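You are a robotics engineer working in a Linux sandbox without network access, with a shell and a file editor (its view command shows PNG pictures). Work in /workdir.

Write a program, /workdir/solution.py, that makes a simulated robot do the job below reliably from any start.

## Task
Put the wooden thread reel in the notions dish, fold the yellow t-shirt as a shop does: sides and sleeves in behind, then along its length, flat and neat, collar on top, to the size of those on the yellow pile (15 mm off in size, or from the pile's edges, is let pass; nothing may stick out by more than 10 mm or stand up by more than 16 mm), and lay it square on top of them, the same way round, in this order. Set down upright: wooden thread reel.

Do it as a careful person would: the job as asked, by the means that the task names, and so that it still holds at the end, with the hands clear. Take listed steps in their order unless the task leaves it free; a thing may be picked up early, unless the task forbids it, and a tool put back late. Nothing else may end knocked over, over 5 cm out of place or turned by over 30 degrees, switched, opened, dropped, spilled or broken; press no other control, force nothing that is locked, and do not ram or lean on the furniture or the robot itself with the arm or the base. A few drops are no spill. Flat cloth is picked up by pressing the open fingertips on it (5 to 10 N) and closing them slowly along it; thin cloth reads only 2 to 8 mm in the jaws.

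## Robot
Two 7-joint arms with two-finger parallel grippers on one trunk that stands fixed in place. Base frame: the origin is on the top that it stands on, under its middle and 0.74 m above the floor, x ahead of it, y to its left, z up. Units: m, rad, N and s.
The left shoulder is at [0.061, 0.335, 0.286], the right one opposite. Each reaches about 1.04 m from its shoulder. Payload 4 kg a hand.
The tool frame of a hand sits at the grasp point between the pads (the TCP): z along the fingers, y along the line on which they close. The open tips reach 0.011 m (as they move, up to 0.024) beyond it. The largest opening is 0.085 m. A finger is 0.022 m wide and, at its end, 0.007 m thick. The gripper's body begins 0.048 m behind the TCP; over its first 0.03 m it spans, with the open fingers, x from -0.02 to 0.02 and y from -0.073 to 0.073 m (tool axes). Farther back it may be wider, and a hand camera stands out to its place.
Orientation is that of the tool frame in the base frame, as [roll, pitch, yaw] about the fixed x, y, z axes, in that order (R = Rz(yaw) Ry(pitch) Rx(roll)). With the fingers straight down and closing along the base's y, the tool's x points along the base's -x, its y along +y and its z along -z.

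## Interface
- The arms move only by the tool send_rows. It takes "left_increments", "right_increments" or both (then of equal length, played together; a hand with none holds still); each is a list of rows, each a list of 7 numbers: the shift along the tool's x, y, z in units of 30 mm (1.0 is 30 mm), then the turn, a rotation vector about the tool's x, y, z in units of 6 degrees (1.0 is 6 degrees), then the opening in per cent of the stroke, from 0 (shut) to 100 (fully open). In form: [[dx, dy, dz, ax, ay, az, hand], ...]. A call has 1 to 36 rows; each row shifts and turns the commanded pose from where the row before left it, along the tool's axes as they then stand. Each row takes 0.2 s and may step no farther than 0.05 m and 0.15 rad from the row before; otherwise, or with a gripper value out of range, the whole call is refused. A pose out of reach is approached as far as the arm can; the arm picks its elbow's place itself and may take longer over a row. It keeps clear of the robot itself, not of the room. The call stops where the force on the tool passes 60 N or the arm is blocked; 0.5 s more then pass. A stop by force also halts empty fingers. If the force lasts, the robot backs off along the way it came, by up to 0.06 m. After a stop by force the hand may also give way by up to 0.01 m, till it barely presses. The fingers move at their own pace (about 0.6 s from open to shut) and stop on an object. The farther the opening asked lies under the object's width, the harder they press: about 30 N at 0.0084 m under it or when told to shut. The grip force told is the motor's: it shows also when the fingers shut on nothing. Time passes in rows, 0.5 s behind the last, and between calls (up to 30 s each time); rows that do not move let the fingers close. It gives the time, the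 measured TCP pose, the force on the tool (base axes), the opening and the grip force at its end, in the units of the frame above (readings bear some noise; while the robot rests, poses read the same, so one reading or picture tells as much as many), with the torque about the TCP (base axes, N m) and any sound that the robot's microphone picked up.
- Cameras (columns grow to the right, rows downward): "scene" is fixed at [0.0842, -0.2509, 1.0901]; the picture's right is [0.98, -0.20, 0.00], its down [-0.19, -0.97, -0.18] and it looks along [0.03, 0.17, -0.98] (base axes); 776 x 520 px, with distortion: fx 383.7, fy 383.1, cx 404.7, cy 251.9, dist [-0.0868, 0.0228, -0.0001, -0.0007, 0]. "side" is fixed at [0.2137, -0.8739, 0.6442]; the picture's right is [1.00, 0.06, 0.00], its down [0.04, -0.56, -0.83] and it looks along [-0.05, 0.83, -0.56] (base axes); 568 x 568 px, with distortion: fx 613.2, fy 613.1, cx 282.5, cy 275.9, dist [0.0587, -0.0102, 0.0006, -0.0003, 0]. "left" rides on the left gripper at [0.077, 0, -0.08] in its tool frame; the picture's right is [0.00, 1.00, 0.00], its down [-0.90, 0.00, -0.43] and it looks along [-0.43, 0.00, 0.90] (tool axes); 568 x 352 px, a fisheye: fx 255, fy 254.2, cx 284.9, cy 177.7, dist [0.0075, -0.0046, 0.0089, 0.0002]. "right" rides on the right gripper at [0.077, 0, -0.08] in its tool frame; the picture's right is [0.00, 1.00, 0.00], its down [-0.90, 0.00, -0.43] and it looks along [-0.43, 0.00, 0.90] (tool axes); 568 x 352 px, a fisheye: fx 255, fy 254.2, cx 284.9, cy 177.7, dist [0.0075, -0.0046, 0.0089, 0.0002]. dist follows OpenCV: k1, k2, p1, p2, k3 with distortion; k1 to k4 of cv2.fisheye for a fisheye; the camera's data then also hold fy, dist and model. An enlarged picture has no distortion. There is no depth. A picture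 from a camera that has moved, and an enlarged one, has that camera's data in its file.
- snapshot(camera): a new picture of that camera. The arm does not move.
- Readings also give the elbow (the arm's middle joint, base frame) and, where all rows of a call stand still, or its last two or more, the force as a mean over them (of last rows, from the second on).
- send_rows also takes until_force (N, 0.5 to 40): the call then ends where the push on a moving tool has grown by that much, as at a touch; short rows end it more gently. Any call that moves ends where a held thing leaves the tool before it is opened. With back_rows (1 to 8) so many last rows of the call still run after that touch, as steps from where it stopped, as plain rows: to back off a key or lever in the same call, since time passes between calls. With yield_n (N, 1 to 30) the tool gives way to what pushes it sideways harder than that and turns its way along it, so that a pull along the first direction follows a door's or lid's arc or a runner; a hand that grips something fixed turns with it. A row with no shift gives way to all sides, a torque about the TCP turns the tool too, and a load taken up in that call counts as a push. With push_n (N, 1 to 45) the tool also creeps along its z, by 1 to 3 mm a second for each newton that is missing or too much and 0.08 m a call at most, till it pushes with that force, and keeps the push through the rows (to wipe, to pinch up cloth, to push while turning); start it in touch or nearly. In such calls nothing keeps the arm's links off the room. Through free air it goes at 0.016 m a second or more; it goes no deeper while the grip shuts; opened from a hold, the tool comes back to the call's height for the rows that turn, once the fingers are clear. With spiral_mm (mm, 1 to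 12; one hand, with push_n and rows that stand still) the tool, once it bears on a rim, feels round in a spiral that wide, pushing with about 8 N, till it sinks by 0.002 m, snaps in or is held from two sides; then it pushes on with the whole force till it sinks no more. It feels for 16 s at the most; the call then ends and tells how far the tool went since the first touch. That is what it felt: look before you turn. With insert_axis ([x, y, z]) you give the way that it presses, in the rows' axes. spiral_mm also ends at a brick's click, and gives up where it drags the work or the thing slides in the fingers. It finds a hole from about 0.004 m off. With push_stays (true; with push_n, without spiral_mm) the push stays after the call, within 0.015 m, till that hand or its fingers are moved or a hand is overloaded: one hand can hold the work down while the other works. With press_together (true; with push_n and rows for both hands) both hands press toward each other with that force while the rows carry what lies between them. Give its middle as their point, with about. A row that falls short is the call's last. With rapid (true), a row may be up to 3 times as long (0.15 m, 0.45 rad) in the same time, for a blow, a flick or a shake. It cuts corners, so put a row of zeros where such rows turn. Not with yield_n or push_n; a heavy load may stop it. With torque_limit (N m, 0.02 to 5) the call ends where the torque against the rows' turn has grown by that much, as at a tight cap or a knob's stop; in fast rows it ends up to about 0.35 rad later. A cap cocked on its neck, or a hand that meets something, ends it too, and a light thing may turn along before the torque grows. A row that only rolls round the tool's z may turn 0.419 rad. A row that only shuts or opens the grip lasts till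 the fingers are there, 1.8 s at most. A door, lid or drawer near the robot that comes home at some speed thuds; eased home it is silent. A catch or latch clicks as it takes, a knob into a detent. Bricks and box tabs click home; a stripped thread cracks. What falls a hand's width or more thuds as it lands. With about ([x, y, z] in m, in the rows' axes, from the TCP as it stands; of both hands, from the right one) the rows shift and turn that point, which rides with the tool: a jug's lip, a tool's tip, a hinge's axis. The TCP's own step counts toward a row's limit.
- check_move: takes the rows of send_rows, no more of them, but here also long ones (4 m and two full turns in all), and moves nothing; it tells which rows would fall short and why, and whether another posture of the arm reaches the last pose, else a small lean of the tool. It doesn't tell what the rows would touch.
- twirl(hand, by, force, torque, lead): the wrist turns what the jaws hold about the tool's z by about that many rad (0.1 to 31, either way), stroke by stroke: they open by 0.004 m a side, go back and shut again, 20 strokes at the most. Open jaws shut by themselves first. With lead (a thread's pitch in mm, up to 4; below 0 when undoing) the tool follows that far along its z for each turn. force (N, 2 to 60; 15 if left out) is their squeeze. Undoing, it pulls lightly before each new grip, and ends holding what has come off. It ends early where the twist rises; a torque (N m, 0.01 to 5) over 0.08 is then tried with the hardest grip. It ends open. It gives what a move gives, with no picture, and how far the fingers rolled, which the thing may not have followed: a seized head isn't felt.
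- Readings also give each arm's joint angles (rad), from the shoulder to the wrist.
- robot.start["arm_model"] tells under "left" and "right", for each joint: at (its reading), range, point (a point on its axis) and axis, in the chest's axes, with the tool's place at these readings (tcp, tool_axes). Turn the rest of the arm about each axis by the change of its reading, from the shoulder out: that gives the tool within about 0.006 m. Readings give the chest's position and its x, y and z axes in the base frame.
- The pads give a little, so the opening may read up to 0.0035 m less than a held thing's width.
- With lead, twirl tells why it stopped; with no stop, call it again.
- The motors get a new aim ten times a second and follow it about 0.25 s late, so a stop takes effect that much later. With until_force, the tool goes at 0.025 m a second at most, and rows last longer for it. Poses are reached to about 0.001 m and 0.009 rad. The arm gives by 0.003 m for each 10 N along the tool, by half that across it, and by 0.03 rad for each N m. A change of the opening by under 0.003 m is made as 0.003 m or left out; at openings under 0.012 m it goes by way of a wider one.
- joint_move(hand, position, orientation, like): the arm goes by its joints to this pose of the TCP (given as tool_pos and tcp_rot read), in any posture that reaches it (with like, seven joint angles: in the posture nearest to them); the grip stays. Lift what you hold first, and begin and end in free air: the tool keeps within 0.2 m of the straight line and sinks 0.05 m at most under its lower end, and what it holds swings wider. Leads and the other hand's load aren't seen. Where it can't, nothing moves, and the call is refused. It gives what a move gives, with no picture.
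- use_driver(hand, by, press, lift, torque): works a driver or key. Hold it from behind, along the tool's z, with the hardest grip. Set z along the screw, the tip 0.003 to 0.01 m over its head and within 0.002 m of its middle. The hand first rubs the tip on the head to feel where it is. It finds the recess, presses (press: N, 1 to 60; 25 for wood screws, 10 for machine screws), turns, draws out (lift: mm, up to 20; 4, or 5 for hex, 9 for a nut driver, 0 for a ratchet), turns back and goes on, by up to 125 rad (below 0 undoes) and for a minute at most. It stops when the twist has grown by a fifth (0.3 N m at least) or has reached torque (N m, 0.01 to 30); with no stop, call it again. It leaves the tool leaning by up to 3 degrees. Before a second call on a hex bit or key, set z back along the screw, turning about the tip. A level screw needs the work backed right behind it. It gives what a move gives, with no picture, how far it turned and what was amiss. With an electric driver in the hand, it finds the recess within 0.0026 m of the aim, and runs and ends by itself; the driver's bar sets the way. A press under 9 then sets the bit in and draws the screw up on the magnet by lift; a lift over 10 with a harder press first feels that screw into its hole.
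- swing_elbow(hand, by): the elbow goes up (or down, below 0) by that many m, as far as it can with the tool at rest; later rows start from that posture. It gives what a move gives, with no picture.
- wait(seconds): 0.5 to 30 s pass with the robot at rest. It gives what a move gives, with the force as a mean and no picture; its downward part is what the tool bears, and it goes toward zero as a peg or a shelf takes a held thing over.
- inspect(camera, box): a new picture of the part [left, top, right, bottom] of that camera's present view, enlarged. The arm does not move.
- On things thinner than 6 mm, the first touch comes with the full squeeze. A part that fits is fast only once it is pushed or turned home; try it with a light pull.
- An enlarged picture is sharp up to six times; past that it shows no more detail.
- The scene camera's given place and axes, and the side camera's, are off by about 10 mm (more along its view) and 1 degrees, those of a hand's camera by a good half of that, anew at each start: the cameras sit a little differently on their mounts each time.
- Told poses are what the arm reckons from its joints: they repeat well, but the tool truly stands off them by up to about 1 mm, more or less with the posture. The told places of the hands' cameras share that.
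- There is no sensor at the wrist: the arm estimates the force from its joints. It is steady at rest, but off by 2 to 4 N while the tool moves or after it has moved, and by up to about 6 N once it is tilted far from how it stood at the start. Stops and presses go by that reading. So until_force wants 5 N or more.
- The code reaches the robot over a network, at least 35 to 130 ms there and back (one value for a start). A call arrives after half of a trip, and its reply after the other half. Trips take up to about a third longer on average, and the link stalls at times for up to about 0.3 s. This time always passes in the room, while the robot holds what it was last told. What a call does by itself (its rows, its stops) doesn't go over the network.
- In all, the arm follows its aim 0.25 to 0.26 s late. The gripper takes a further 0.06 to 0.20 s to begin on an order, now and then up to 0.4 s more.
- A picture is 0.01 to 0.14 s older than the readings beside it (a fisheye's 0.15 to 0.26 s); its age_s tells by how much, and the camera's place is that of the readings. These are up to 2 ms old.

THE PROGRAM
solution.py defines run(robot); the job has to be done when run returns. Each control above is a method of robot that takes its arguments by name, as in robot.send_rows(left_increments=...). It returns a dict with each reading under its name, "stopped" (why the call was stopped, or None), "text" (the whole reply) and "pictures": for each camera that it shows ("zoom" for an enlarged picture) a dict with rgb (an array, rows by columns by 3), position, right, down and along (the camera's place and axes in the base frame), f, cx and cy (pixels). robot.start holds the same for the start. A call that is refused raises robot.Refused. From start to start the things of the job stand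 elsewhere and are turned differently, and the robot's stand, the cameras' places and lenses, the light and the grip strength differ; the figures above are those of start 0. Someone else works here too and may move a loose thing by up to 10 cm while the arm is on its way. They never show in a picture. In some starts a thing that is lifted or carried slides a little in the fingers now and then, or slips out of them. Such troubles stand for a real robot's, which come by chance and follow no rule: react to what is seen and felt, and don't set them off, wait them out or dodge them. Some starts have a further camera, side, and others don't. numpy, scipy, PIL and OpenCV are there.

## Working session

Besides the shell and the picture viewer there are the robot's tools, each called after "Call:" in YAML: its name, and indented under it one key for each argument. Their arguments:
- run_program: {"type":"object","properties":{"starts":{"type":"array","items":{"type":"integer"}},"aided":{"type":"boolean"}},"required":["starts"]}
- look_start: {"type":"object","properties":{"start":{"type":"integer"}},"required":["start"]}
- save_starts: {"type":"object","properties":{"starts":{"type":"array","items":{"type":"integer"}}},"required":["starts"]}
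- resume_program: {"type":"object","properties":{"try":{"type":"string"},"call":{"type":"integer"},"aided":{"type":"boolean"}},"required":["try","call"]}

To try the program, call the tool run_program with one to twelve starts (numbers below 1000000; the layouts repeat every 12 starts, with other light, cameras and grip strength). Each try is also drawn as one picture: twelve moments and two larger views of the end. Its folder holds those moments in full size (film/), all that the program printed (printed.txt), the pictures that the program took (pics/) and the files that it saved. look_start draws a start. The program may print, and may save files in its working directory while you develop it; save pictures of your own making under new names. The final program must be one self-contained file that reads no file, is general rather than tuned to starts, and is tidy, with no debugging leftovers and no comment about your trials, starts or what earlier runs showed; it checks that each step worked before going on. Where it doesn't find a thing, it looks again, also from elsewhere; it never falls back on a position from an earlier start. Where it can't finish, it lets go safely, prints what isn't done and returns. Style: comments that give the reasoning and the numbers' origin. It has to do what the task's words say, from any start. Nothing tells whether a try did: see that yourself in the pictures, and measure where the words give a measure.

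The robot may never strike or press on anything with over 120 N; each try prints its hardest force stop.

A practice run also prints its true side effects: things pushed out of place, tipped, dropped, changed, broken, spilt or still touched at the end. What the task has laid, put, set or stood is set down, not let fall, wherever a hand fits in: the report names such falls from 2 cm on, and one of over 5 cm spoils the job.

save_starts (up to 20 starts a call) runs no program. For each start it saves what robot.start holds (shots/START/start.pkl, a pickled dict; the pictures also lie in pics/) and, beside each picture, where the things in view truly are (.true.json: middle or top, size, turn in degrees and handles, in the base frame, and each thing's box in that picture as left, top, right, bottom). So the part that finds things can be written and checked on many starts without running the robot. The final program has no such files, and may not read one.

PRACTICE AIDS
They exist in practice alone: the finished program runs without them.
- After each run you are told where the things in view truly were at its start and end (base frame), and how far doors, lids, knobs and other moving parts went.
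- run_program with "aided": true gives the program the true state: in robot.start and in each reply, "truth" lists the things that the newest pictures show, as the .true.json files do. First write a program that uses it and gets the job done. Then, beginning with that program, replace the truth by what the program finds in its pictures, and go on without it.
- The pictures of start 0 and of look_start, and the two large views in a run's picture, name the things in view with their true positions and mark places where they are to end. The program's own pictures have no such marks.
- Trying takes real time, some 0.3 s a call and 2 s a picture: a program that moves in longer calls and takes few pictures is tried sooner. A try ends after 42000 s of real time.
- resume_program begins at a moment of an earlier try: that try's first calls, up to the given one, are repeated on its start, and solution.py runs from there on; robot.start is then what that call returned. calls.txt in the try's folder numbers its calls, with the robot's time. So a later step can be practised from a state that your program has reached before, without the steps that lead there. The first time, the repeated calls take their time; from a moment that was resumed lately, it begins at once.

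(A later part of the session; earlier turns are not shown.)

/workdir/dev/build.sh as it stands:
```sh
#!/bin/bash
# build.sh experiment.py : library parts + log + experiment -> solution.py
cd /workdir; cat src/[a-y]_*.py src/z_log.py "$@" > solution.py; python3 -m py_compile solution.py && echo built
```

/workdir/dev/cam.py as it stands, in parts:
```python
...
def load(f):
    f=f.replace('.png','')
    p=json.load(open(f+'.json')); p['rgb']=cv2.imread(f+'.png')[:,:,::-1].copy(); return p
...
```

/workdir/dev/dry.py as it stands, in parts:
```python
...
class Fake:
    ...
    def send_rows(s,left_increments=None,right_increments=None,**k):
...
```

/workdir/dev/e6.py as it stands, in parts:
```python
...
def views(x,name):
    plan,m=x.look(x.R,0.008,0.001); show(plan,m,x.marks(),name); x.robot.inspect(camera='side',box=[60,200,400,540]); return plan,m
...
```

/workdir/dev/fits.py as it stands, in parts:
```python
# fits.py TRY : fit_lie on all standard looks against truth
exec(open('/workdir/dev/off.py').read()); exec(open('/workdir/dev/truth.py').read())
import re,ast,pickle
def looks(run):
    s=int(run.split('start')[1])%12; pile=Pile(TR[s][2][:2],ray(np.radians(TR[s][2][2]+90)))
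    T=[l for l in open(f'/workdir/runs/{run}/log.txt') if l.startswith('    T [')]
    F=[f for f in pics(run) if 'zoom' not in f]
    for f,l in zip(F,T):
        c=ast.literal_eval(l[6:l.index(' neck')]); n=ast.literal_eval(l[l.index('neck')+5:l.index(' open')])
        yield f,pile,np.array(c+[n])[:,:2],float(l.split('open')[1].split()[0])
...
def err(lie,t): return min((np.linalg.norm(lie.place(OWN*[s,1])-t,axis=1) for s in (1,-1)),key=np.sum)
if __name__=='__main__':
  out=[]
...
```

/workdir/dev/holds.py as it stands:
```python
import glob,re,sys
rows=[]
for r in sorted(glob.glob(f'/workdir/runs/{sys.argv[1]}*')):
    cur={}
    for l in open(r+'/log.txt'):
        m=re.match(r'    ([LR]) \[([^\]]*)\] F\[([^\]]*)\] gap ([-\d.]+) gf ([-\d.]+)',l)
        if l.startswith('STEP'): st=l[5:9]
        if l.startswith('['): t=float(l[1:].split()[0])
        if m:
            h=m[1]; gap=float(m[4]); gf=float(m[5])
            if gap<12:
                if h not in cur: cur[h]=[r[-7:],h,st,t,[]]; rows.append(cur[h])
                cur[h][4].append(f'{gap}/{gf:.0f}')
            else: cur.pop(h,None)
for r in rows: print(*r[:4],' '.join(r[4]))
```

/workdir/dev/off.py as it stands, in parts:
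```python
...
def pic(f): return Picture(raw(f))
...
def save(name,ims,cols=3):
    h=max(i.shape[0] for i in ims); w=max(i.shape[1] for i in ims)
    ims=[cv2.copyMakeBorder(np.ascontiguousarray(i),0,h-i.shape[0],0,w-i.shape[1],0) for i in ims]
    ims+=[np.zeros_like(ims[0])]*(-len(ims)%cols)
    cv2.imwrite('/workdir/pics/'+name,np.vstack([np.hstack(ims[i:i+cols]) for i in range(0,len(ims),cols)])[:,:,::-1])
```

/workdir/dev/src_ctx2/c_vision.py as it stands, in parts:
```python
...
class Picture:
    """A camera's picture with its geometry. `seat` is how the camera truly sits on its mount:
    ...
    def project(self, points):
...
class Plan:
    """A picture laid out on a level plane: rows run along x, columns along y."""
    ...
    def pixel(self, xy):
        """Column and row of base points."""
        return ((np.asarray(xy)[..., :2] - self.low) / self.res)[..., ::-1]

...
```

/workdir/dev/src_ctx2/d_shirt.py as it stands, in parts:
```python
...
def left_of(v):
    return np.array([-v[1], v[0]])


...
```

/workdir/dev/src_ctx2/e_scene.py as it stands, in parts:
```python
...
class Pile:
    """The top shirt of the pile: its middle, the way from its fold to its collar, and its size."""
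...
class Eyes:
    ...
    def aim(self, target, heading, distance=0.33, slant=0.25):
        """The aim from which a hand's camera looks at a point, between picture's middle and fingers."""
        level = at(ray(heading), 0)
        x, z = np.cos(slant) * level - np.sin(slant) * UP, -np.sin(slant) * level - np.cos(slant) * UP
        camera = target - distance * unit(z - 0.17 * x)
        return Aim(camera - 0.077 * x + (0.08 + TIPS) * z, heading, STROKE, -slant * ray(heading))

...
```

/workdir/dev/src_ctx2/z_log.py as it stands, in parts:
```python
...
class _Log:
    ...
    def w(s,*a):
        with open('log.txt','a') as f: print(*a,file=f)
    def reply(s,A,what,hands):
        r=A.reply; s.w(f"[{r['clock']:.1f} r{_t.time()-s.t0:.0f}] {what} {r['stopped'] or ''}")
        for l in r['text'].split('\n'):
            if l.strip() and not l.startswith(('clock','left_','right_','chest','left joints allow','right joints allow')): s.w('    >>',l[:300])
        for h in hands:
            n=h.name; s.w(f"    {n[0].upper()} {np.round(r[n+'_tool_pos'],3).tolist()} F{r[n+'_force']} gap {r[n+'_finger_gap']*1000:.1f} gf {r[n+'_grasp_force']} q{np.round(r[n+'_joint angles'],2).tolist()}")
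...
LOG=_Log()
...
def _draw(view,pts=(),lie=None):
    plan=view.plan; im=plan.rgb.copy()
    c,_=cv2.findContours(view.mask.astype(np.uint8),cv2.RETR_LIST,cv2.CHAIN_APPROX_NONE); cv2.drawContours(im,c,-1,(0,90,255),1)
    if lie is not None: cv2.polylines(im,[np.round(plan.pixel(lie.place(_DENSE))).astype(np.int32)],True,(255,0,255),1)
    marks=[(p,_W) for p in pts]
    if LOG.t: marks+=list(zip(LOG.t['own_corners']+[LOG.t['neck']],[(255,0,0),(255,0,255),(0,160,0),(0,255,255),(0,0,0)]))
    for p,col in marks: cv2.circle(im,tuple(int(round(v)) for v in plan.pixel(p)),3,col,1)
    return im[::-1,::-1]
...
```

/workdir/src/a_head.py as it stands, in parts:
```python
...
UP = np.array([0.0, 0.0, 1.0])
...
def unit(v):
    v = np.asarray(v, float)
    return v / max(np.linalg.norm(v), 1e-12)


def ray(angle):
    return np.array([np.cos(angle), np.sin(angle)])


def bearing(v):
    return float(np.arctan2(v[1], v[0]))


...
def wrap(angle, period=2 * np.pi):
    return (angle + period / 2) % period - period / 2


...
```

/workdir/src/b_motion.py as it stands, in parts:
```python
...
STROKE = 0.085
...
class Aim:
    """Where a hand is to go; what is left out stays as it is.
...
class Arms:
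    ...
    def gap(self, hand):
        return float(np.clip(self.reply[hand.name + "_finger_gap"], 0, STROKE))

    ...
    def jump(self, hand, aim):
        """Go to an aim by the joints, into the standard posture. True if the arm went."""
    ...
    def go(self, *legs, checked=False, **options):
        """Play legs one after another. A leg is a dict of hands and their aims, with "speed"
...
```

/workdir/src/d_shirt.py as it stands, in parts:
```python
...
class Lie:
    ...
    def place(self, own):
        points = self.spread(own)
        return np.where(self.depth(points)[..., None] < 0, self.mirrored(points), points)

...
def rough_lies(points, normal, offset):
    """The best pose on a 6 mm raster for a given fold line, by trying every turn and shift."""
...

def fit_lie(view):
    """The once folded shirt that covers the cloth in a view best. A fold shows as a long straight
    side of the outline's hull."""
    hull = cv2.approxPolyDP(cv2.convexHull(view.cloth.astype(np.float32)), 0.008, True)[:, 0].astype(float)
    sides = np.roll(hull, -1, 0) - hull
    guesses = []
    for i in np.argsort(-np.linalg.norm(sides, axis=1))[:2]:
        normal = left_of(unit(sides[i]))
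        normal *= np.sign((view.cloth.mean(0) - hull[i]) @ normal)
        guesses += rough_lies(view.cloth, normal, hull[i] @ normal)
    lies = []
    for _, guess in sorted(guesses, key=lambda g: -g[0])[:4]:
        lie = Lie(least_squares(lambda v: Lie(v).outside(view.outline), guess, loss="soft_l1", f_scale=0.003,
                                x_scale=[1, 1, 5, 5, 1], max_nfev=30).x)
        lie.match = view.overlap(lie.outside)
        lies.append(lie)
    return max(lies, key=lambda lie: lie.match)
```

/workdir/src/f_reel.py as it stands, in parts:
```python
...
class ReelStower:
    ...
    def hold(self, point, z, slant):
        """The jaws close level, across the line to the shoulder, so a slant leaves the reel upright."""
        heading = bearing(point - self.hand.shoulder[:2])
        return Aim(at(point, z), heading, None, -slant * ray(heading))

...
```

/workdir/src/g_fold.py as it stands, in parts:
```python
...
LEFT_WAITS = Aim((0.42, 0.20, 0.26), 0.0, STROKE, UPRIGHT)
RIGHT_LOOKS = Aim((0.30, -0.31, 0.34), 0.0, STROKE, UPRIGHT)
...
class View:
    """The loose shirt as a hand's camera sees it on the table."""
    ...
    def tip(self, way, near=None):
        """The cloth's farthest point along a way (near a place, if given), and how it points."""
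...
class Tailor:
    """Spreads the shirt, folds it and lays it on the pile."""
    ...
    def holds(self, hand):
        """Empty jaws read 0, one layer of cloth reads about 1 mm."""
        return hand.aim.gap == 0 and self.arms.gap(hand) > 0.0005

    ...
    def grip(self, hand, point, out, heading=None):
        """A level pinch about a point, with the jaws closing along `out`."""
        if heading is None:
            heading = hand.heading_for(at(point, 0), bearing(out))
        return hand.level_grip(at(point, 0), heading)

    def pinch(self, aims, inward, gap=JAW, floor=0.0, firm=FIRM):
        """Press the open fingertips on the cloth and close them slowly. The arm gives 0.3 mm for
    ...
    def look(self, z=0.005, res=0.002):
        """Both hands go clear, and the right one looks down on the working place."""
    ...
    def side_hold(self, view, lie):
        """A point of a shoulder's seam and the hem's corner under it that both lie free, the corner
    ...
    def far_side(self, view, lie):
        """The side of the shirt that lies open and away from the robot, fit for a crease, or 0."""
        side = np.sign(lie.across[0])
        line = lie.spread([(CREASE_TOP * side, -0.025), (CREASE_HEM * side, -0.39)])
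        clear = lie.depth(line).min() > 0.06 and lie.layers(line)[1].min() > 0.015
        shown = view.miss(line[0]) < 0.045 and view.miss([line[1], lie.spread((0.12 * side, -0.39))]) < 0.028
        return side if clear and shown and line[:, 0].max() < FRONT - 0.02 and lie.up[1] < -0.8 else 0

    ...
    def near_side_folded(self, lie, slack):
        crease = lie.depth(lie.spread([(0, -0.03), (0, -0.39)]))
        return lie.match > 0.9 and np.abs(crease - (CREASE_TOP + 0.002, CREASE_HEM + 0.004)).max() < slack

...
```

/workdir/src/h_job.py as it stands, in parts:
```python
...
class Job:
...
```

```bash
cd /workdir; cat dev/off.py; cat dev/truth.py | head -30; cat > dev/lies.py <<'E'
# lies.py : collect all standard looks (with the step before them) into dev/lies.pkl
exec(open('/workdir/dev/fits.py').read().split("if __name__")[0])
out=[]
for t in sys.argv[1:]:
  for r in sorted(glob.glob(f'/workdir/runs/{t}_*')):
    run=r.split('/')[-1]; prev=[]; last='-'
    for l in open(r+'/log.txt'):
        if l.startswith('STEP'): last=l[5:].strip()
        elif l.startswith('    T ['): prev.append(last)
    for (f,pile,tr,op),before in zip(looks(run),prev):
        p=pic(f)
        kind='look' if 'right' in f and np.linalg.norm(p.place-(0.377,-0.31,0.44))<0.02 else 'trail' if 'left' in f and before=='across' else None
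        if kind: out.append(dict(run=run,f=f,pile=(pile.middle,pile.up),truth=tr,open=op,before=before,kind=kind))
pickle.dump(out,open('/workdir/dev/lies.pkl','wb')); print(len(out))
import collections; print(collections.Counter((o['kind'],o['before'][:6]) for o in out))
E
python3 dev/lies.py 022 031
```

```text
"""Offline access to the library parts."""
import glob,json,sys,os
exec(''.join(open(f).read() for f in sorted(glob.glob('/workdir/src/[a-y]_*.py'))+['/workdir/src/z_log.py']))
def raw(f):
    f=f.replace('.png',''); p=json.load(open(f+'.json')); p['rgb']=cv2.imread(f+'.png')[:,:,::-1].copy(); return p
def pic(f): return Picture(raw(f))
def pics(run,cam='*'): return sorted(f for f in glob.glob(f'/workdir/runs/{run}/pics/*_{cam}.png') if '/000_' not in f)
def grid(plan,im,step=0.05):
    im=np.ascontiguousarray(im[::-1,::-1]); H,W=im.shape[:2]
    for x in np.arange(np.ceil(plan.x.min()/step),plan.x.max()/step)*step:
        for y in np.arange(np.ceil(plan.y.min()/step),plan.y.max()/step)*step:
            c,r=plan.pixel([x,y]); cv2.drawMarker(im,(int(round(W-1-c)),int(round(H-1-r))),(0,0,255),0,5,1)
            if abs(y-np.ceil(plan.y.min()/step)*step)<1e-6: cv2.putText(im,f'{x:.2f}',(W-32,int(H-1-r)),0,0.35,(0,0,255),1)
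            if abs(x-np.ceil(plan.x.min()/step)*step)<1e-6: cv2.putText(im,f'{y:.2f}',(int(W-1-c)-15,H-3),0,0.35,(0,0,255),1)
    return im
def save(name,ims,cols=3):
    h=max(i.shape[0] for i in ims); w=max(i.shape[1] for i in ims)
    ims=[cv2.copyMakeBorder(np.ascontiguousarray(i),0,h-i.shape[0],0,w-i.shape[1],0) for i in ims]
    ims+=[np.zeros_like(ims[0])]*(-len(ims)%cols)
    cv2.imwrite('/workdir/pics/'+name,np.vstack([np.hstack(ims[i:i+cols]) for i in range(0,len(ims),cols)])[:,:,::-1])
import numpy as np
# layout: reel, dish, pile top (x,y,yaw)
TR={0:((.191,.326),(.297,.296),(.192,.058,111)),1:((.17,.37),(.285,.368),(.228,.125,73)),2:((.176,.341),(.313,.347),(.218,.117,105)),
3:((.192,.322),(.296,.346),(.19,.102,72)),4:((.171,.362),(.338,.361),(.228,.122,98)),5:((.151,.303),(.296,.332),(.186,.117,85)),
6:((.192,.351),(.301,.334),(.228,.133,84)),7:((.154,.346),(.332,.311),(.201,.101,97)),8:((.185,.371),(.291,.344),(.246,.087,92)),
9:((.174,.385),(.284,.309),(.214,.108,67)),10:((.17,.323),(.3,.355),(.232,.095,61)),11:((.207,.329),(.319,.324),(.237,.067,62))}
TR={k:[np.array(x) for x in v] for k,v in TR.items()}
360
Counter({('trail', 'across'): 115, ('look', 'across'): 100, ('look', 'trail'): 36, ('look', '-'): 30, ('look', 'crease'): 20, ('look', 'side'): 15, ('look', 'MISHAP'): 12, ('look', 'length'): 10, ('look', 'pile'): 10, ('look', 'END th'): 9, ('look', 'END st'): 3})
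```

```bash
cd /workdir; cat > dev/sheet.py <<'E'
# sheet.py kind before first count : contact sheet of recorded looks with truth marks
exec(open('/workdir/dev/off.py').read()); import pickle
D=[(i,o) for i,o in enumerate(pickle.load(open('/workdir/dev/lies.pkl','rb'))) if o['kind']==sys.argv[1] and o['before'].startswith(sys.argv[2]) and o['run'].startswith(sys.argv[5] if len(sys.argv)>5 else '')]
D=D[int(sys.argv[3]):int(sys.argv[3])+int(sys.argv[4])]; ims=[]
for i,o in D:
    plan=Plan(pic(o['f']),(0.08,-0.65) if o['kind']=='look' else (0.18,-0.52),(0.44,-0.07) if o['kind']=='look' else (0.44,-0.15),0.005,0.003 if o['kind']=='look' else 0.002)
    g=plan.rgb.astype(float); im=np.clip(g*150/np.median(g,(0,1))*[1.15,1,0.8],0,255).astype(np.uint8)
    for p,col in zip(o['truth'],[(255,0,0),(255,0,255),(0,160,0),(0,255,255),(0,0,0)]): cv2.circle(im,tuple(int(round(v)) for v in plan.pixel(p)),2,col,-1)
    im=np.ascontiguousarray(im[::-1,::-1]); cv2.putText(im,f'{i}',(2,11),0,0.4,(0,0,160),1); ims.append(im)
save('a.png',ims,9); print(len(D))
E
python3 dev/sheet.py look across 0 100 031
```

```text
68
```

View /workdir/pics/a.png

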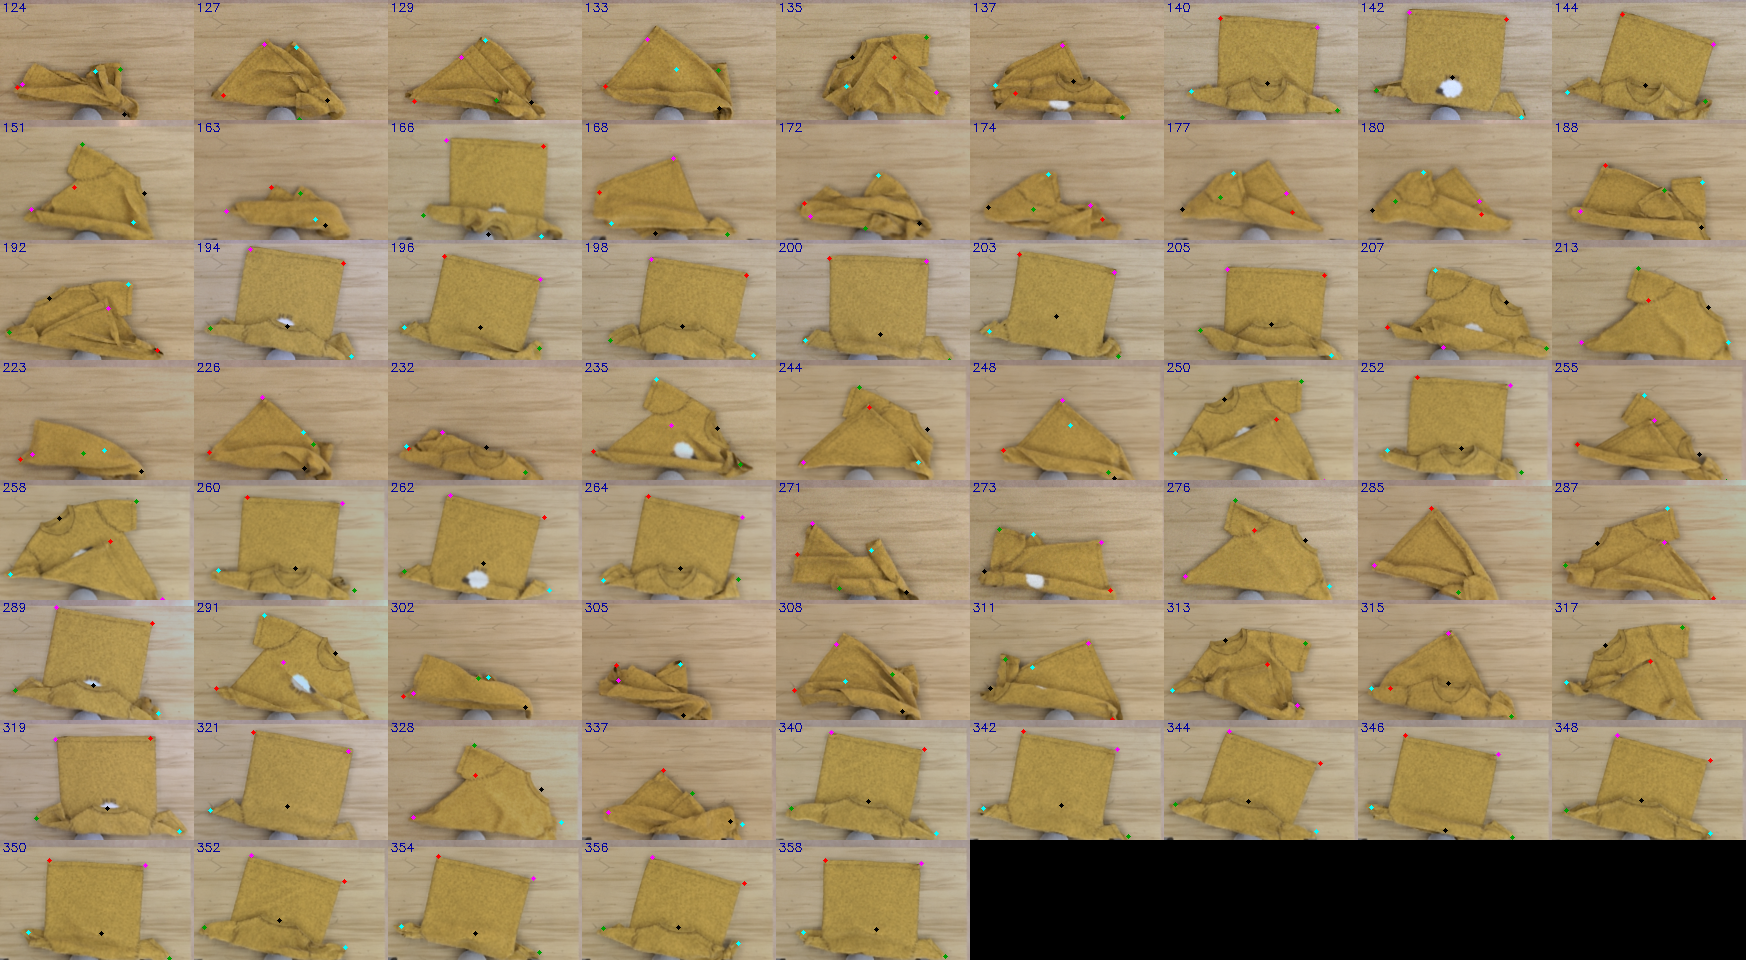

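```bash
cd /workdir
cat > dev/e28.py <<'E'
def run(robot):
    J=Job(robot); T=J.tailor; A=J.arms; R=A.right
    A.jump(A.left,LEFT_WAITS); A.jump(R,RIGHT_LOOKS)
    T.pile=Pile((0.22,0.1),(-1,0))
    def st(): return f"{A.gap(R)*1000:.1f}/{A.reply['right_grasp_force']:.0f}"
    def raw(vals,sway=True):
        A.reply=robot.send_rows(right_increments=[[0.045*(-1)**i*sway,0,0,0,0,0,v] for i,v in enumerate(vals)]); return st()
    V={'still':lambda:raw([0,0,0],False),'under':lambda:raw([4,4,0,0]),'one':lambda:raw([1,1]),
       'wider':lambda:raw([(A.gap(R)+0.004)/STROKE*100]*2+[0,0]),'wide':lambda:raw([18]*2+[0,0])}
    orders=[('still','under','wider','wide'),('wider','wider','wide'),('one','wide','wide')]
    for k in range(7):
        view=T.look(); mid=view.cloth.mean(0); end,out=view.tip(ray(k*0.9-1))
        p=end-0.028*out
        if p[0]<0.17: p=mid
        try: T.pinch({R:T.grip(R,p,out)},{R:-out},0.045,floor=0.002)
        except Mishap as e: LOG.w('X',e)
        o=[st()]
        for v in orders[k%3]:
            if A.reply['right_grasp_force']<15: o.append(v+' '+V[v]())
        A.go({R:Aim(R.aim.pos+0.03*UP)}); o.append('lift '+st())
        LOG.w('G',*o); print(*o)
        A.go({R:Aim(gap=0.05),'time':0.4})
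E
dev/build.sh dev/e28.py
```

```text
built
```

Call:
run_program:
  starts: [12,13,14,16]

```text
start 12: the program ran to its end; ended at 104 s after 57 calls; force stops 0; side effects: none; picture: runs/032_start12/film.png
truly, at the start (base frame, m): wooden thread reel middle [0.191, 0.326, 0.025], turned 66.0 degrees; notions dish top [0.297, 0.296, 0.004], turned 75.0 degrees; yellow t-shirt middle [0.242, -0.264, 0.029], its own corners (two of the hem, then the upper outer ends) [[0.301, -0.241, 0.002], [0.281, -0.305, 0.002], [0.249, -0.35, 0.004], [0.218, -0.237, 0.001]], the middle of its top edge [0.234, -0.325, 0.027], 22% lying open; folded yellow t-shirt middle [0.192, 0.058, 0.03], turned 111.0 degrees; folded yellow t-shirt middle [0.196, 0.063, 0.01], turned 109.0 degrees
truly, at the end (base frame, m): wooden thread reel middle [0.191, 0.326, 0.025], turned 66.0 degrees; notions dish top [0.297, 0.296, 0.004], turned 75.0 degrees; yellow t-shirt middle [0.242, -0.247, 0.017], its own corners (two of the hem, then the upper outer ends) [[0.312, -0.211, 0.001], [0.32, -0.303, 0.006], [0.28, -0.375, 0.008], [0.184, -0.189, 0.001]], the middle of its top edge [0.228, -0.334, 0.015], 30% lying open; notions dish middle [0.297, 0.296, 0.014], turned 75.0 degrees; folded yellow t-shirt middle [0.192, 0.058, 0.03], turned 111.0 degrees; folded yellow t-shirt middle [0.196, 0.063, 0.01], turned 109.0 degrees
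3.8/26 lift 3.8/26
6.3/13 wider 6.3/13 wider 5.9/13 wide 7.7/4 lift 7.3/3
5.9/12 one 5.3/26 lift 4.9/26
9.1/26 lift 8.4/25
10.9/26 lift 10.5/25
8.0/15 one 8.0/15 wide 7.7/16 lift 6.6/14
5.3/16 lift 4.6/26

start 13: the program ran to its end; ended at 106 s after 53 calls; force stops 0; side effects: none; picture: runs/032_start13/film.png
truly, at the start (base frame, m): wooden thread reel middle [0.17, 0.37, 0.025], turned 100.0 degrees; notions dish top [0.284, 0.368, 0.004], turned 99.0 degrees; yellow t-shirt middle [0.216, -0.143, 0.029], its own corners (two of the hem, then the upper outer ends) [[0.271, -0.112, 0.002], [0.26, -0.178, 0.002], [0.234, -0.227, 0.004], [0.189, -0.119, 0.001]], the middle of its top edge [0.216, -0.204, 0.027], 22% lying open; red bobbins drawer middle [0.195, 0.6, 0.354], slid to 0.0 (shut 0.0, open 0.129); red thread drawer middle [0.195, 0.6, 0.262], slid to 0.0 (shut 0.0, open 0.129); pink bobbins drawer middle [0.195, 0.715, 0.354], slid to 0.0 (shut 0.0, open 0.129); pink thread drawer middle [0.195, 0.715, 0.262], slid to 0.0 (shut 0.0, open 0.129); red beads drawer middle [0.195, 0.6, 0.17], slid to 0.0 (shut 0.0, open 0.129); pink beads drawer middle [0.195, 0.715, 0.17], slid to 0.0 (shut 0.0, open 0.129); folded yellow t-shirt middle [0.228, 0.125, 0.03], turned 74.0 degrees; red buttons drawer middle [0.195, 0.6, 0.078], slid to 0.0 (shut 0.0, open 0.129); folded yellow t-shirt middle [0.238, 0.131, 0.01], turned 71.0 degrees; pink buttons drawer middle [0.195, 0.715, 0.078], slid to 0.0 (shut 0.0, open 0.129); notions dish middle [0.284, 0.368, 0.014], turned 99.0 degrees
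truly, at the end (base frame, m): wooden thread reel middle [0.17, 0.37, 0.025], turned 100.0 degrees; notions dish top [0.284, 0.368, 0.004], turned 99.0 degrees; yellow t-shirt middle [0.224, -0.143, 0.015], its own corners (two of the hem, then the upper outer ends) [[0.296, -0.102, 0.002], [0.292, -0.187, 0.011], [0.253, -0.256, 0.001], [0.184, -0.1, 0.001]], the middle of its top edge [0.217, -0.238, 0.02], 28% lying open; folded yellow t-shirt middle [0.228, 0.125, 0.03], turned 74.0 degrees; folded yellow t-shirt middle [0.238, 0.131, 0.01], turned 71.0 degrees; notions dish middle [0.284, 0.368, 0.014], turned 99.0 degrees; lamb head middle [0.185, -0.214, -0.294], turned -102.0 degrees
truly, parts that move: red bobbins drawer slides from 0 (shut) to 129 (open) mm: 0 at the start, 0 to 0 on the way, 0 at the end; red thread drawer slides from 0 (shut) to 129 (open) mm: 0 at the start, 0 to 0 on the way, 0 at the end; pink bobbins drawer slides from 0 (shut) to 129 (open) mm: 0 at the start, 0 to 0 on the way, 0 at the end; pink thread drawer slides from 0 (shut) to 129 (open) mm: 0 at the start, 0 to 0 on the way, 0 at the end; red beads drawer slides from 0 (shut) to 129 (open) mm: 0 at the start, 0 to 0 on the way, 0 at the end; pink beads drawer slides from 0 (shut) to 129 (open) mm: 0 at the start, 0 to 0 on the way, 0 at the end; red buttons drawer slides from 0 (shut) to 129 (open) mm: 0 at the start, 0 to 0 on the way, 0 at the end; pink buttons drawer slides from 0 (shut) to 129 (open) mm: 0 at the start, 0 to 0 on the way, 0 at the end
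6.0/14 still 6.0/15 lift 4.4/30
8.3/13 wider 7.5/21 lift 7.3/20
5.7/22 lift 5.7/22
7.5/16 lift 7.3/15
7.3/19 lift 4.7/30
8.3/29 lift 7.5/26
3.9/30 lift 3.9/30

start 14: the program ran to its end; ended at 112 s after 57 calls; force stops 0; side effects: sheep shirt is still touched; picture: runs/032_start14/film.png
truly, at the start (base frame, m): wooden thread reel middle [0.176, 0.341, 0.025], turned 52.0 degrees; notions dish top [0.313, 0.347, 0.004], turned 57.0 degrees; yellow t-shirt middle [0.192, -0.18, 0.029], its own corners (two of the hem, then the upper outer ends) [[0.248, -0.148, 0.002], [0.237, -0.214, 0.002], [0.212, -0.264, 0.004], [0.165, -0.157, 0.001]], the middle of its top edge [0.194, -0.242, 0.027], 21% lying open; folded yellow t-shirt middle [0.218, 0.117, 0.03], turned 105.0 degrees; folded yellow t-shirt middle [0.222, 0.121, 0.01], turned 102.0 degrees; notions dish middle [0.313, 0.347, 0.014], turned 57.0 degrees
truly, at the end (base frame, m): wooden thread reel middle [0.176, 0.341, 0.025], turned 52.0 degrees; notions dish top [0.313, 0.347, 0.004], turned 57.0 degrees; yellow t-shirt middle [0.213, -0.193, 0.017], its own corners (two of the hem, then the upper outer ends) [[0.271, -0.134, 0.002], [0.285, -0.217, 0.002], [0.273, -0.317, 0.002], [0.166, -0.156, 0.001]], the middle of its top edge [0.215, -0.282, 0.019], 29% lying open; notions dish middle [0.313, 0.347, 0.014], turned 57.0 degrees; folded yellow t-shirt middle [0.218, 0.117, 0.03], turned 105.0 degrees; folded yellow t-shirt middle [0.222, 0.121, 0.01], turned 102.0 degrees; ewe head middle [0.049, -0.236, -0.292], turned 78.0 degrees; bell collar middle [0.046, -0.16, -0.295], turned 100.0 degrees
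6.5/11 still 6.5/11 under 6.5/11 wider 6.5/13 wide 8.0/6 lift 6.8/4
4.9/16 lift 4.2/25
6.5/16 lift 5.3/25
11.8/24 lift 9.5/25
14.1/18 lift 9.5/25
14.1/23 lift 12.2/23
4.2/8 still 4.2/8 under 3.4/24 lift 3.0/25

start 16: the program ran to its end; ended at 100 s after 53 calls; force stops 0; side effects: none; picture: runs/032_start16/film.png
truly, at the start (base frame, m): wooden thread reel middle [0.17, 0.362, 0.025], turned 81.0 degrees; notions dish top [0.338, 0.361, 0.004], turned 90.0 degrees; yellow t-shirt middle [0.244, -0.195, 0.029], its own corners (two of the hem, then the upper outer ends) [[0.301, -0.166, 0.002], [0.287, -0.232, 0.002], [0.26, -0.28, 0.004], [0.218, -0.171, 0.001]], the middle of its top edge [0.242, -0.257, 0.027], 21% lying open; folded yellow t-shirt middle [0.228, 0.122, 0.03], turned 98.0 degrees; folded yellow t-shirt middle [0.233, 0.127, 0.01], turned 96.0 degrees
truly, at the end (base frame, m): wooden thread reel middle [0.17, 0.362, 0.025], turned 81.0 degrees; notions dish top [0.338, 0.361, 0.004], turned 90.0 degrees; yellow t-shirt middle [0.232, -0.186, 0.016], its own corners (two of the hem, then the upper outer ends) [[0.31, -0.149, 0.001], [0.319, -0.238, 0.002], [0.252, -0.304, 0.01], [0.186, -0.119, 0.001]], the middle of its top edge [0.224, -0.276, 0.022], 30% lying open; folded yellow t-shirt middle [0.228, 0.122, 0.03], turned 98.0 degrees; notions dish middle [0.338, 0.361, 0.014], turned 90.0 degrees; folded yellow t-shirt middle [0.233, 0.127, 0.01], turned 96.0 degrees
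6.8/20 lift 6.4/19
6.8/26 lift 6.0/23
7.2/21 lift 6.4/20
10.0/27 lift 9.2/31
8.4/32 lift 7.6/30
6.4/25 lift 5.6/22
6.8/6 still 6.8/6 under 4.4/20 lift 4.4/20
```

```bash
cd /workdir
cat > dev/views.py <<'E'
exec(open('/workdir/dev/fits.py').read().split("if __name__")[0])
ALL=pickle.load(open('/workdir/dev/lies.pkl','rb'))
def view_of(i): o=ALL[i]; return View(pic(o['f']),Pile(*o['pile']))
def show(items,name='a.png',cols=8):
    ims=[]
    for i,v,lie,pts,txt in items:
        LOG.t=dict(own_corners=ALL[i]['truth'][:4].tolist(),neck=ALL[i]['truth'][4].tolist())
        im=_draw(v,pts,lie); H,W=im.shape[:2]; im=cv2.resize(np.ascontiguousarray(im[int(H*.1):int(H*.76),int(W*.3):int(W*.97)]),(1700//cols,int(1700//cols*.635)),interpolation=cv2.INTER_AREA)
        cv2.putText(im,f'{i} {txt}',(2,11),0,0.4,(0,0,0),1); ims.append(im)
    save(name,ims,cols)
E
cat > dev/t1.py <<'E'
exec(open('/workdir/dev/views.py').read())
it=[]
for i in (140,142,144,166,194,196,198,200,203,205,252,260,262,264,289,319,340,342,344,346,348,350,352,354):
    v=view_of(i); lie=fit_lie(v); it.append((i,v,lie,[],f'{lie.match:.2f} {err(lie,ALL[i]["truth"]).max()*1000:.0f}'))
show(it)
E
time python3 dev/t1.py
```

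```text
real	0m12.172s
user	0m11.017s
sys	0m1.102s
```

View /workdir/pics/a.png

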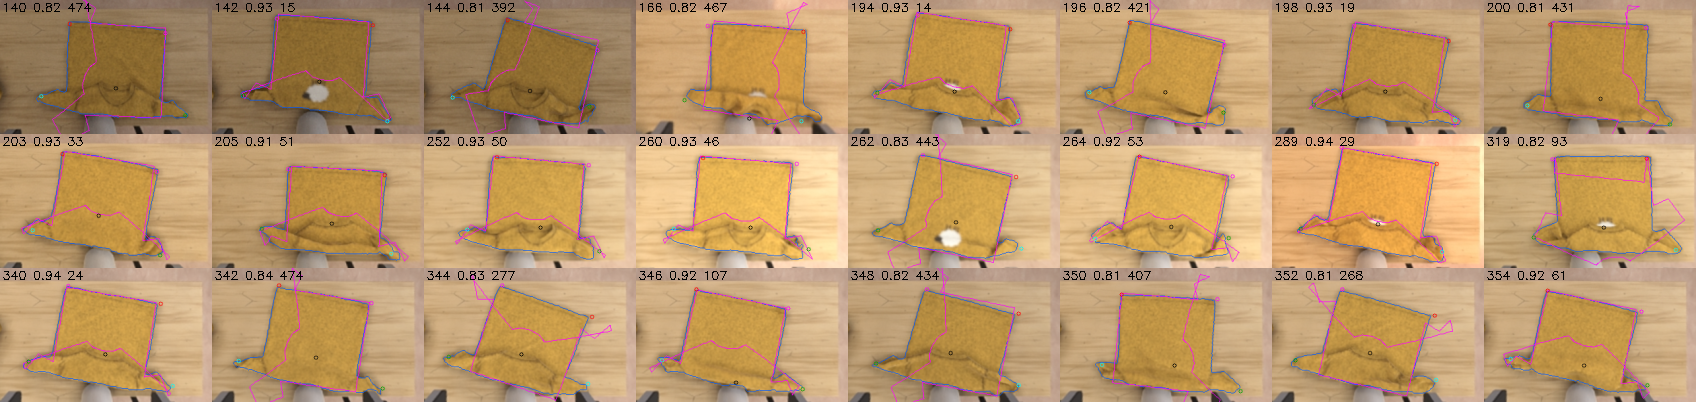

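```bash
cd /workdir; cat > dev/fin.py <<'E'
# fin.py run... : the last pictures, laid out in the pile's frame
exec(open('/workdir/dev/fits.py').read().split("if __name__")[0])
def seat_of(run,hand=1):
    l=[l for l in open(f'/workdir/runs/{run}/log.txt') if l.startswith('pile')]
    txt=open(f'/workdir/runs/{run}/log.txt').read(); txt=txt[txt.index('dict_values'):]
    return np.array(ast.literal_eval(re.findall(r'array\((\[[^\]]*\])',txt)[hand]))
if __name__=='__main__':
  ims=[]
  for run in sys.argv[1:]:
    L=list(looks(run)); seat=seat_of(run)
    for f,pile,t,op in [L[-9],L[-5]]+L[-3:]:
        p=Picture(raw(f),seat); g=np.arange(-0.15,0.15,0.0009); U,V=np.meshgrid(g,-g)
        P=pile.place(np.dstack([U,V])); m=p.project(np.dstack([P,np.full_like(U,0.055)])).astype(np.float32)
        im=cv2.remap(p.rgb,m[...,0],m[...,1],cv2.INTER_CUBIC); c=lambda u,v:(int((u+0.15)/0.0009),int((0.15-v)/0.0009))
        cv2.rectangle(im,c(-0.09,0.0995),c(0.09,-0.0995),(0,0,255),1); ims.append(im)
  save('a.png',ims,5)
E
python3 dev/fin.py 031_start19 031_start20 031_start22; grep -h "^N \|^strip\|^packet\|^flaps\|^collar" runs/031_start{19,20,22}/log.txt
```

```text
flaps [np.float64(0.04446638028023128), np.float64(0.09145727132943532)]
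strip 0.3846340080968169 [0.164, 0.166, 0.165]
collar [ 0.2925   -0.153424] [ 0.305      -0.03020709]
packet 0.2058197649659102 [0.175, 0.173]
N laid [[-54, 35], [59, 41], [-15, 9], [41, 48], [8, 104]] 0.082 [[84, 102], [-79, 99], [-82, -94], [84, -92]]
N pats [[-58, 34], [61, 42], [-16, 11], [39, 50], [7, 103]] 0.072 [[91, 94], [-80, 100], [-80, -98], [84, -90]]
flaps [np.float64(0.04304718437064756), np.float64(0.10250221080351843)]
strip 0.38241051953205796 [0.184, 0.177, 0.168]
collar [ 0.2935 -0.179 ] [ 0.305      -0.04565266]
packet 0.20517237624449003 [0.186, 0.175]
N laid [[-71, 47], [62, 31], [1, 13], [6, 55], [22, 107]] 0.084 [[103, 88], [-94, 92], [-76, -92], [89, -95]]
N pats [[-69, 46], [63, 30], [0, 14], [7, 57], [21, 107]] 0.074 [[104, 92], [-93, 88], [-73, -94], [89, -97]]
flaps [np.float64(0.04875663897158547), np.float64(0.09174533444248517)]
strip 0.38163380781309575 [0.186, 0.175, 0.16]
collar [ 0.296 -0.202] [ 0.305      -0.07520985]
packet 0.2000505041223073 [0.188, 0.18]
N laid [[-65, 70], [57, 52], [9, 33], [4, 59], [5, 104]] 0.08 [[-97, 91], [-82, -88], [82, -95], [104, 76]]
N pats [[-66, 70], [57, 55], [9, 34], [4, 60], [4, 105]] 0.068 [[-98, 92], [-91, -85], [85, -95], [105, 81]]
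```

View /workdir/pics/a.png

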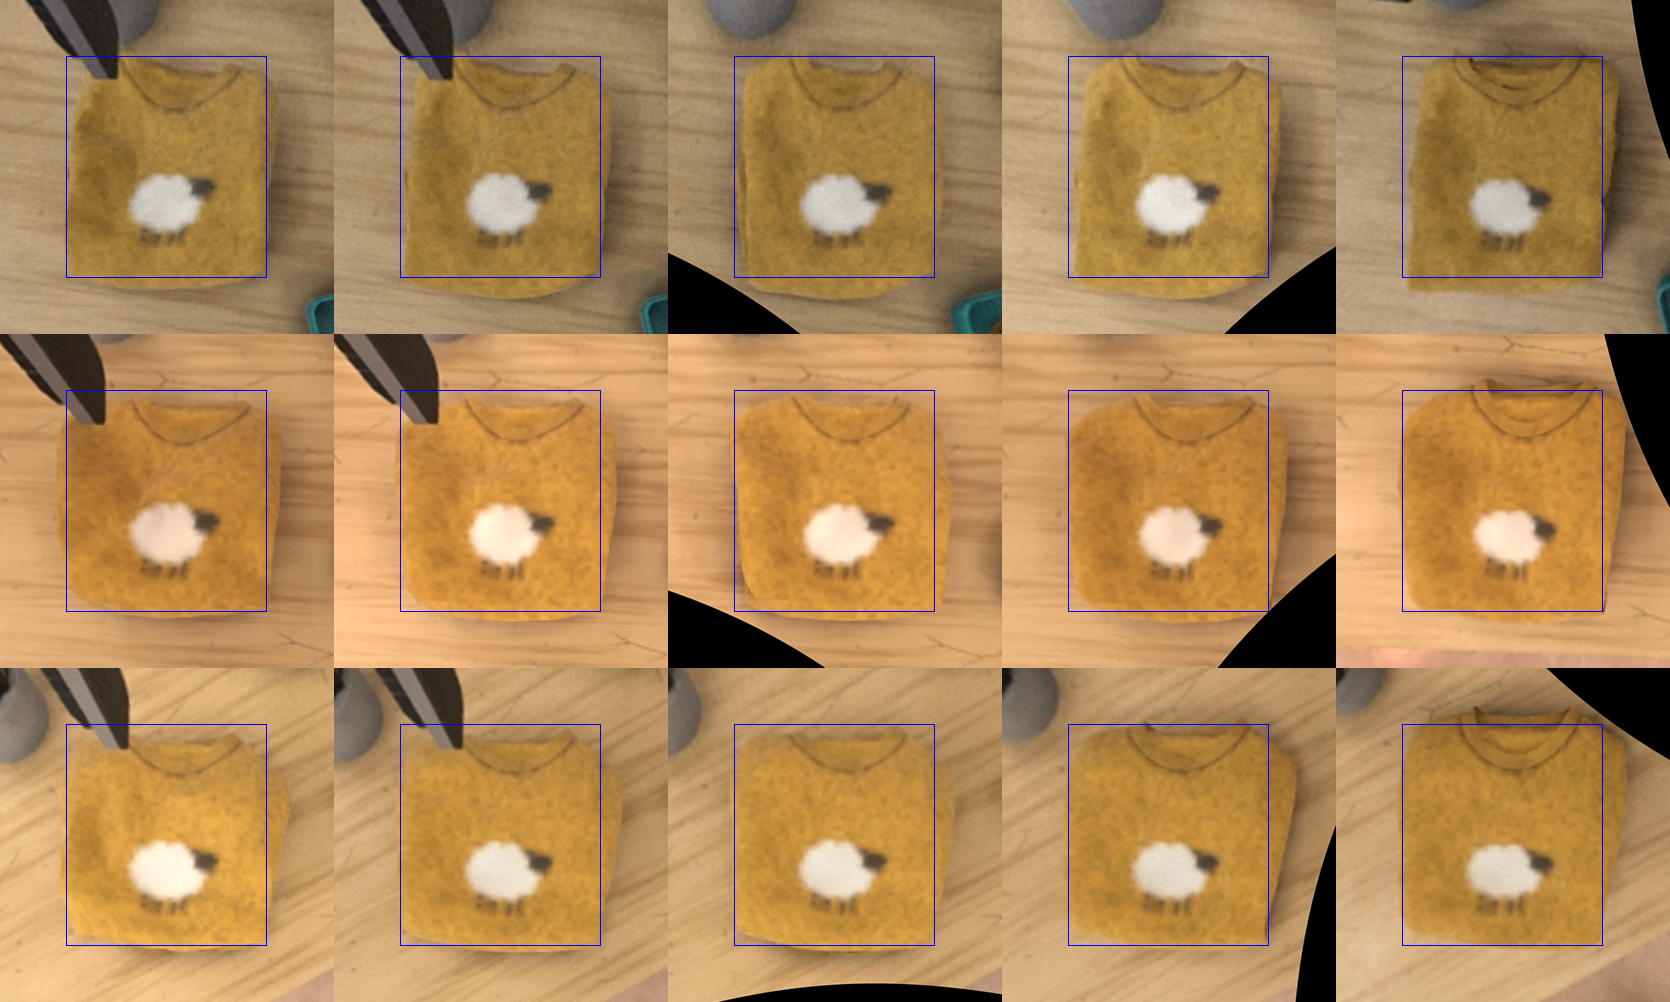

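```bash
cd /workdir; mkdir -p dev/src_ctx3 && cp src/* dev/src_ctx3/; python3 - <<'E'
import re
p='/workdir/src/d_shirt.py'; s=open(p).read()
a=s.index('def fit_lie'); b=s.index('    lies = []')
s=s[:a]+'''def fit_lie(view):
    """The once folded shirt that covers the cloth in a view best. The shirt is laid by its fold,
    so that is the long side of the outline which faces the robot, taken with and without its sag."""
    guesses, hull = [], cv2.convexHull(view.cloth.astype(np.float32))
    for sag in (0.008, 0.03):
        corners = cv2.approxPolyDP(hull, sag, True)[:, 0].astype(float)
        sides = np.roll(corners, -1, 0) - corners
        i = sides[:, 1].argmin()
        normal = left_of(unit(sides[i]))
        guesses += rough_lies(view.cloth, normal, np.percentile(view.cloth @ normal, 1))
'''+s[b:]
open(p,'w').write(s)
E
cat > dev/t2.py <<'E'
exec(open('/workdir/dev/views.py').read())
import types
T=Tailor.__new__(Tailor)
it=[]
for i,o in enumerate(ALL):
    if o['kind']!='look' or o['before'][:4] not in ('acro','side','crea'): continue
    v=view_of(i)
    if v.area<0.048: continue
    lie=fit_lie(v); e=err(lie,o['truth'])*1000
    far,hold=T.far_side(v,lie),T.side_hold(v,lie)
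    act='F' if far and T.near_side_folded(lie,0.01) else 'C' if far else 'S' if hold is not None else '-'
    b=np.degrees(wrap(bearing(lie.up)))
    it.append((i,v,lie,[],f'{lie.match:.2f} e{np.sort(e)[-2]:.0f} {b:.0f} {act}',o['before'][:4],b))
s2s=[x for x in it if abs(x[6])>160 and x[2].match>0.86]; print(len(s2s),[x[4] for x in s2s])
rest=[x for x in it if x not in s2s]
print([(x[0],x[4]) for x in rest if x[5]!='acro'])
show([x[:5] for x in rest if x[5]=='acro'])
E
time python3 dev/t2.py
```

```text
33 ['0.96 e14 180 -', '0.92 e28 -176 -', '0.93 e13 -170 -', '0.93 e28 -179 -', '0.92 e65 -172 -', '0.91 e23 175 -', '0.93 e14 175 -', '0.92 e30 162 -', '0.90 e86 176 -', '0.93 e14 172 -', '0.92 e35 165 -', '0.93 e17 170 -', '0.93 e21 177 -', '0.93 e29 170 -', '0.91 e31 177 -', '0.93 e31 175 -', '0.90 e31 -168 -', '0.93 e33 175 -', '0.91 e20 167 -', '0.92 e29 167 -', '0.94 e13 170 -', '0.93 e22 180 -', '0.94 e22 169 -', '0.94 e18 170 -', '0.93 e15 170 -', '0.94 e27 161 -', '0.92 e44 168 -', '0.93 e18 165 -', '0.92 e34 177 -', '0.94 e24 163 -', '0.92 e26 168 -', '0.91 e41 163 -', '0.93 e27 177 -']
[(11, '0.83 e53 -85 C'), (12, '0.95 e38 -79 F'), (19, '0.95 e15 -76 C'), (20, '0.97 e11 -78 F'), (27, '0.97 e12 -79 F'), (28, '0.96 e13 -80 F'), (39, '0.85 e40 -77 C'), (40, '0.97 e21 -84 C'), (41, '0.96 e18 -80 F'), (92, '0.96 e16 -80 F'), (110, '0.87 e73 -75 -'), (111, '0.92 e46 -64 S'), (112, '0.88 e40 -66 -'), (113, '0.91 e47 -64 S'), (152, '0.88 e25 -65 C'), (153, '0.96 e17 -84 C'), (154, '0.96 e23 -79 C'), (155, '0.96 e15 -79 F'), (201, '0.83 e49 -163 -'), (214, '0.93 e14 -80 C'), (215, '0.96 e8 -80 F'), (236, '0.93 e16 -80 C'), (237, '0.97 e11 -81 F'), (238, '0.96 e9 -78 F'), (274, '0.83 e58 55 -'), (277, '0.93 e13 -80 C'), (278, '0.97 e12 -80 F'), (292, '0.85 e57 -76 C'),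 (293, '0.97 e20 -83 C'), (294, '0.94 e20 -78 C'), (295, '0.97 e10 -78 F'), (329, '0.91 e28 -78 C'), (330, '0.97 e25 -80 F')]
real	0m52.549s
user	0m47.504s
sys	0m5.176s
```

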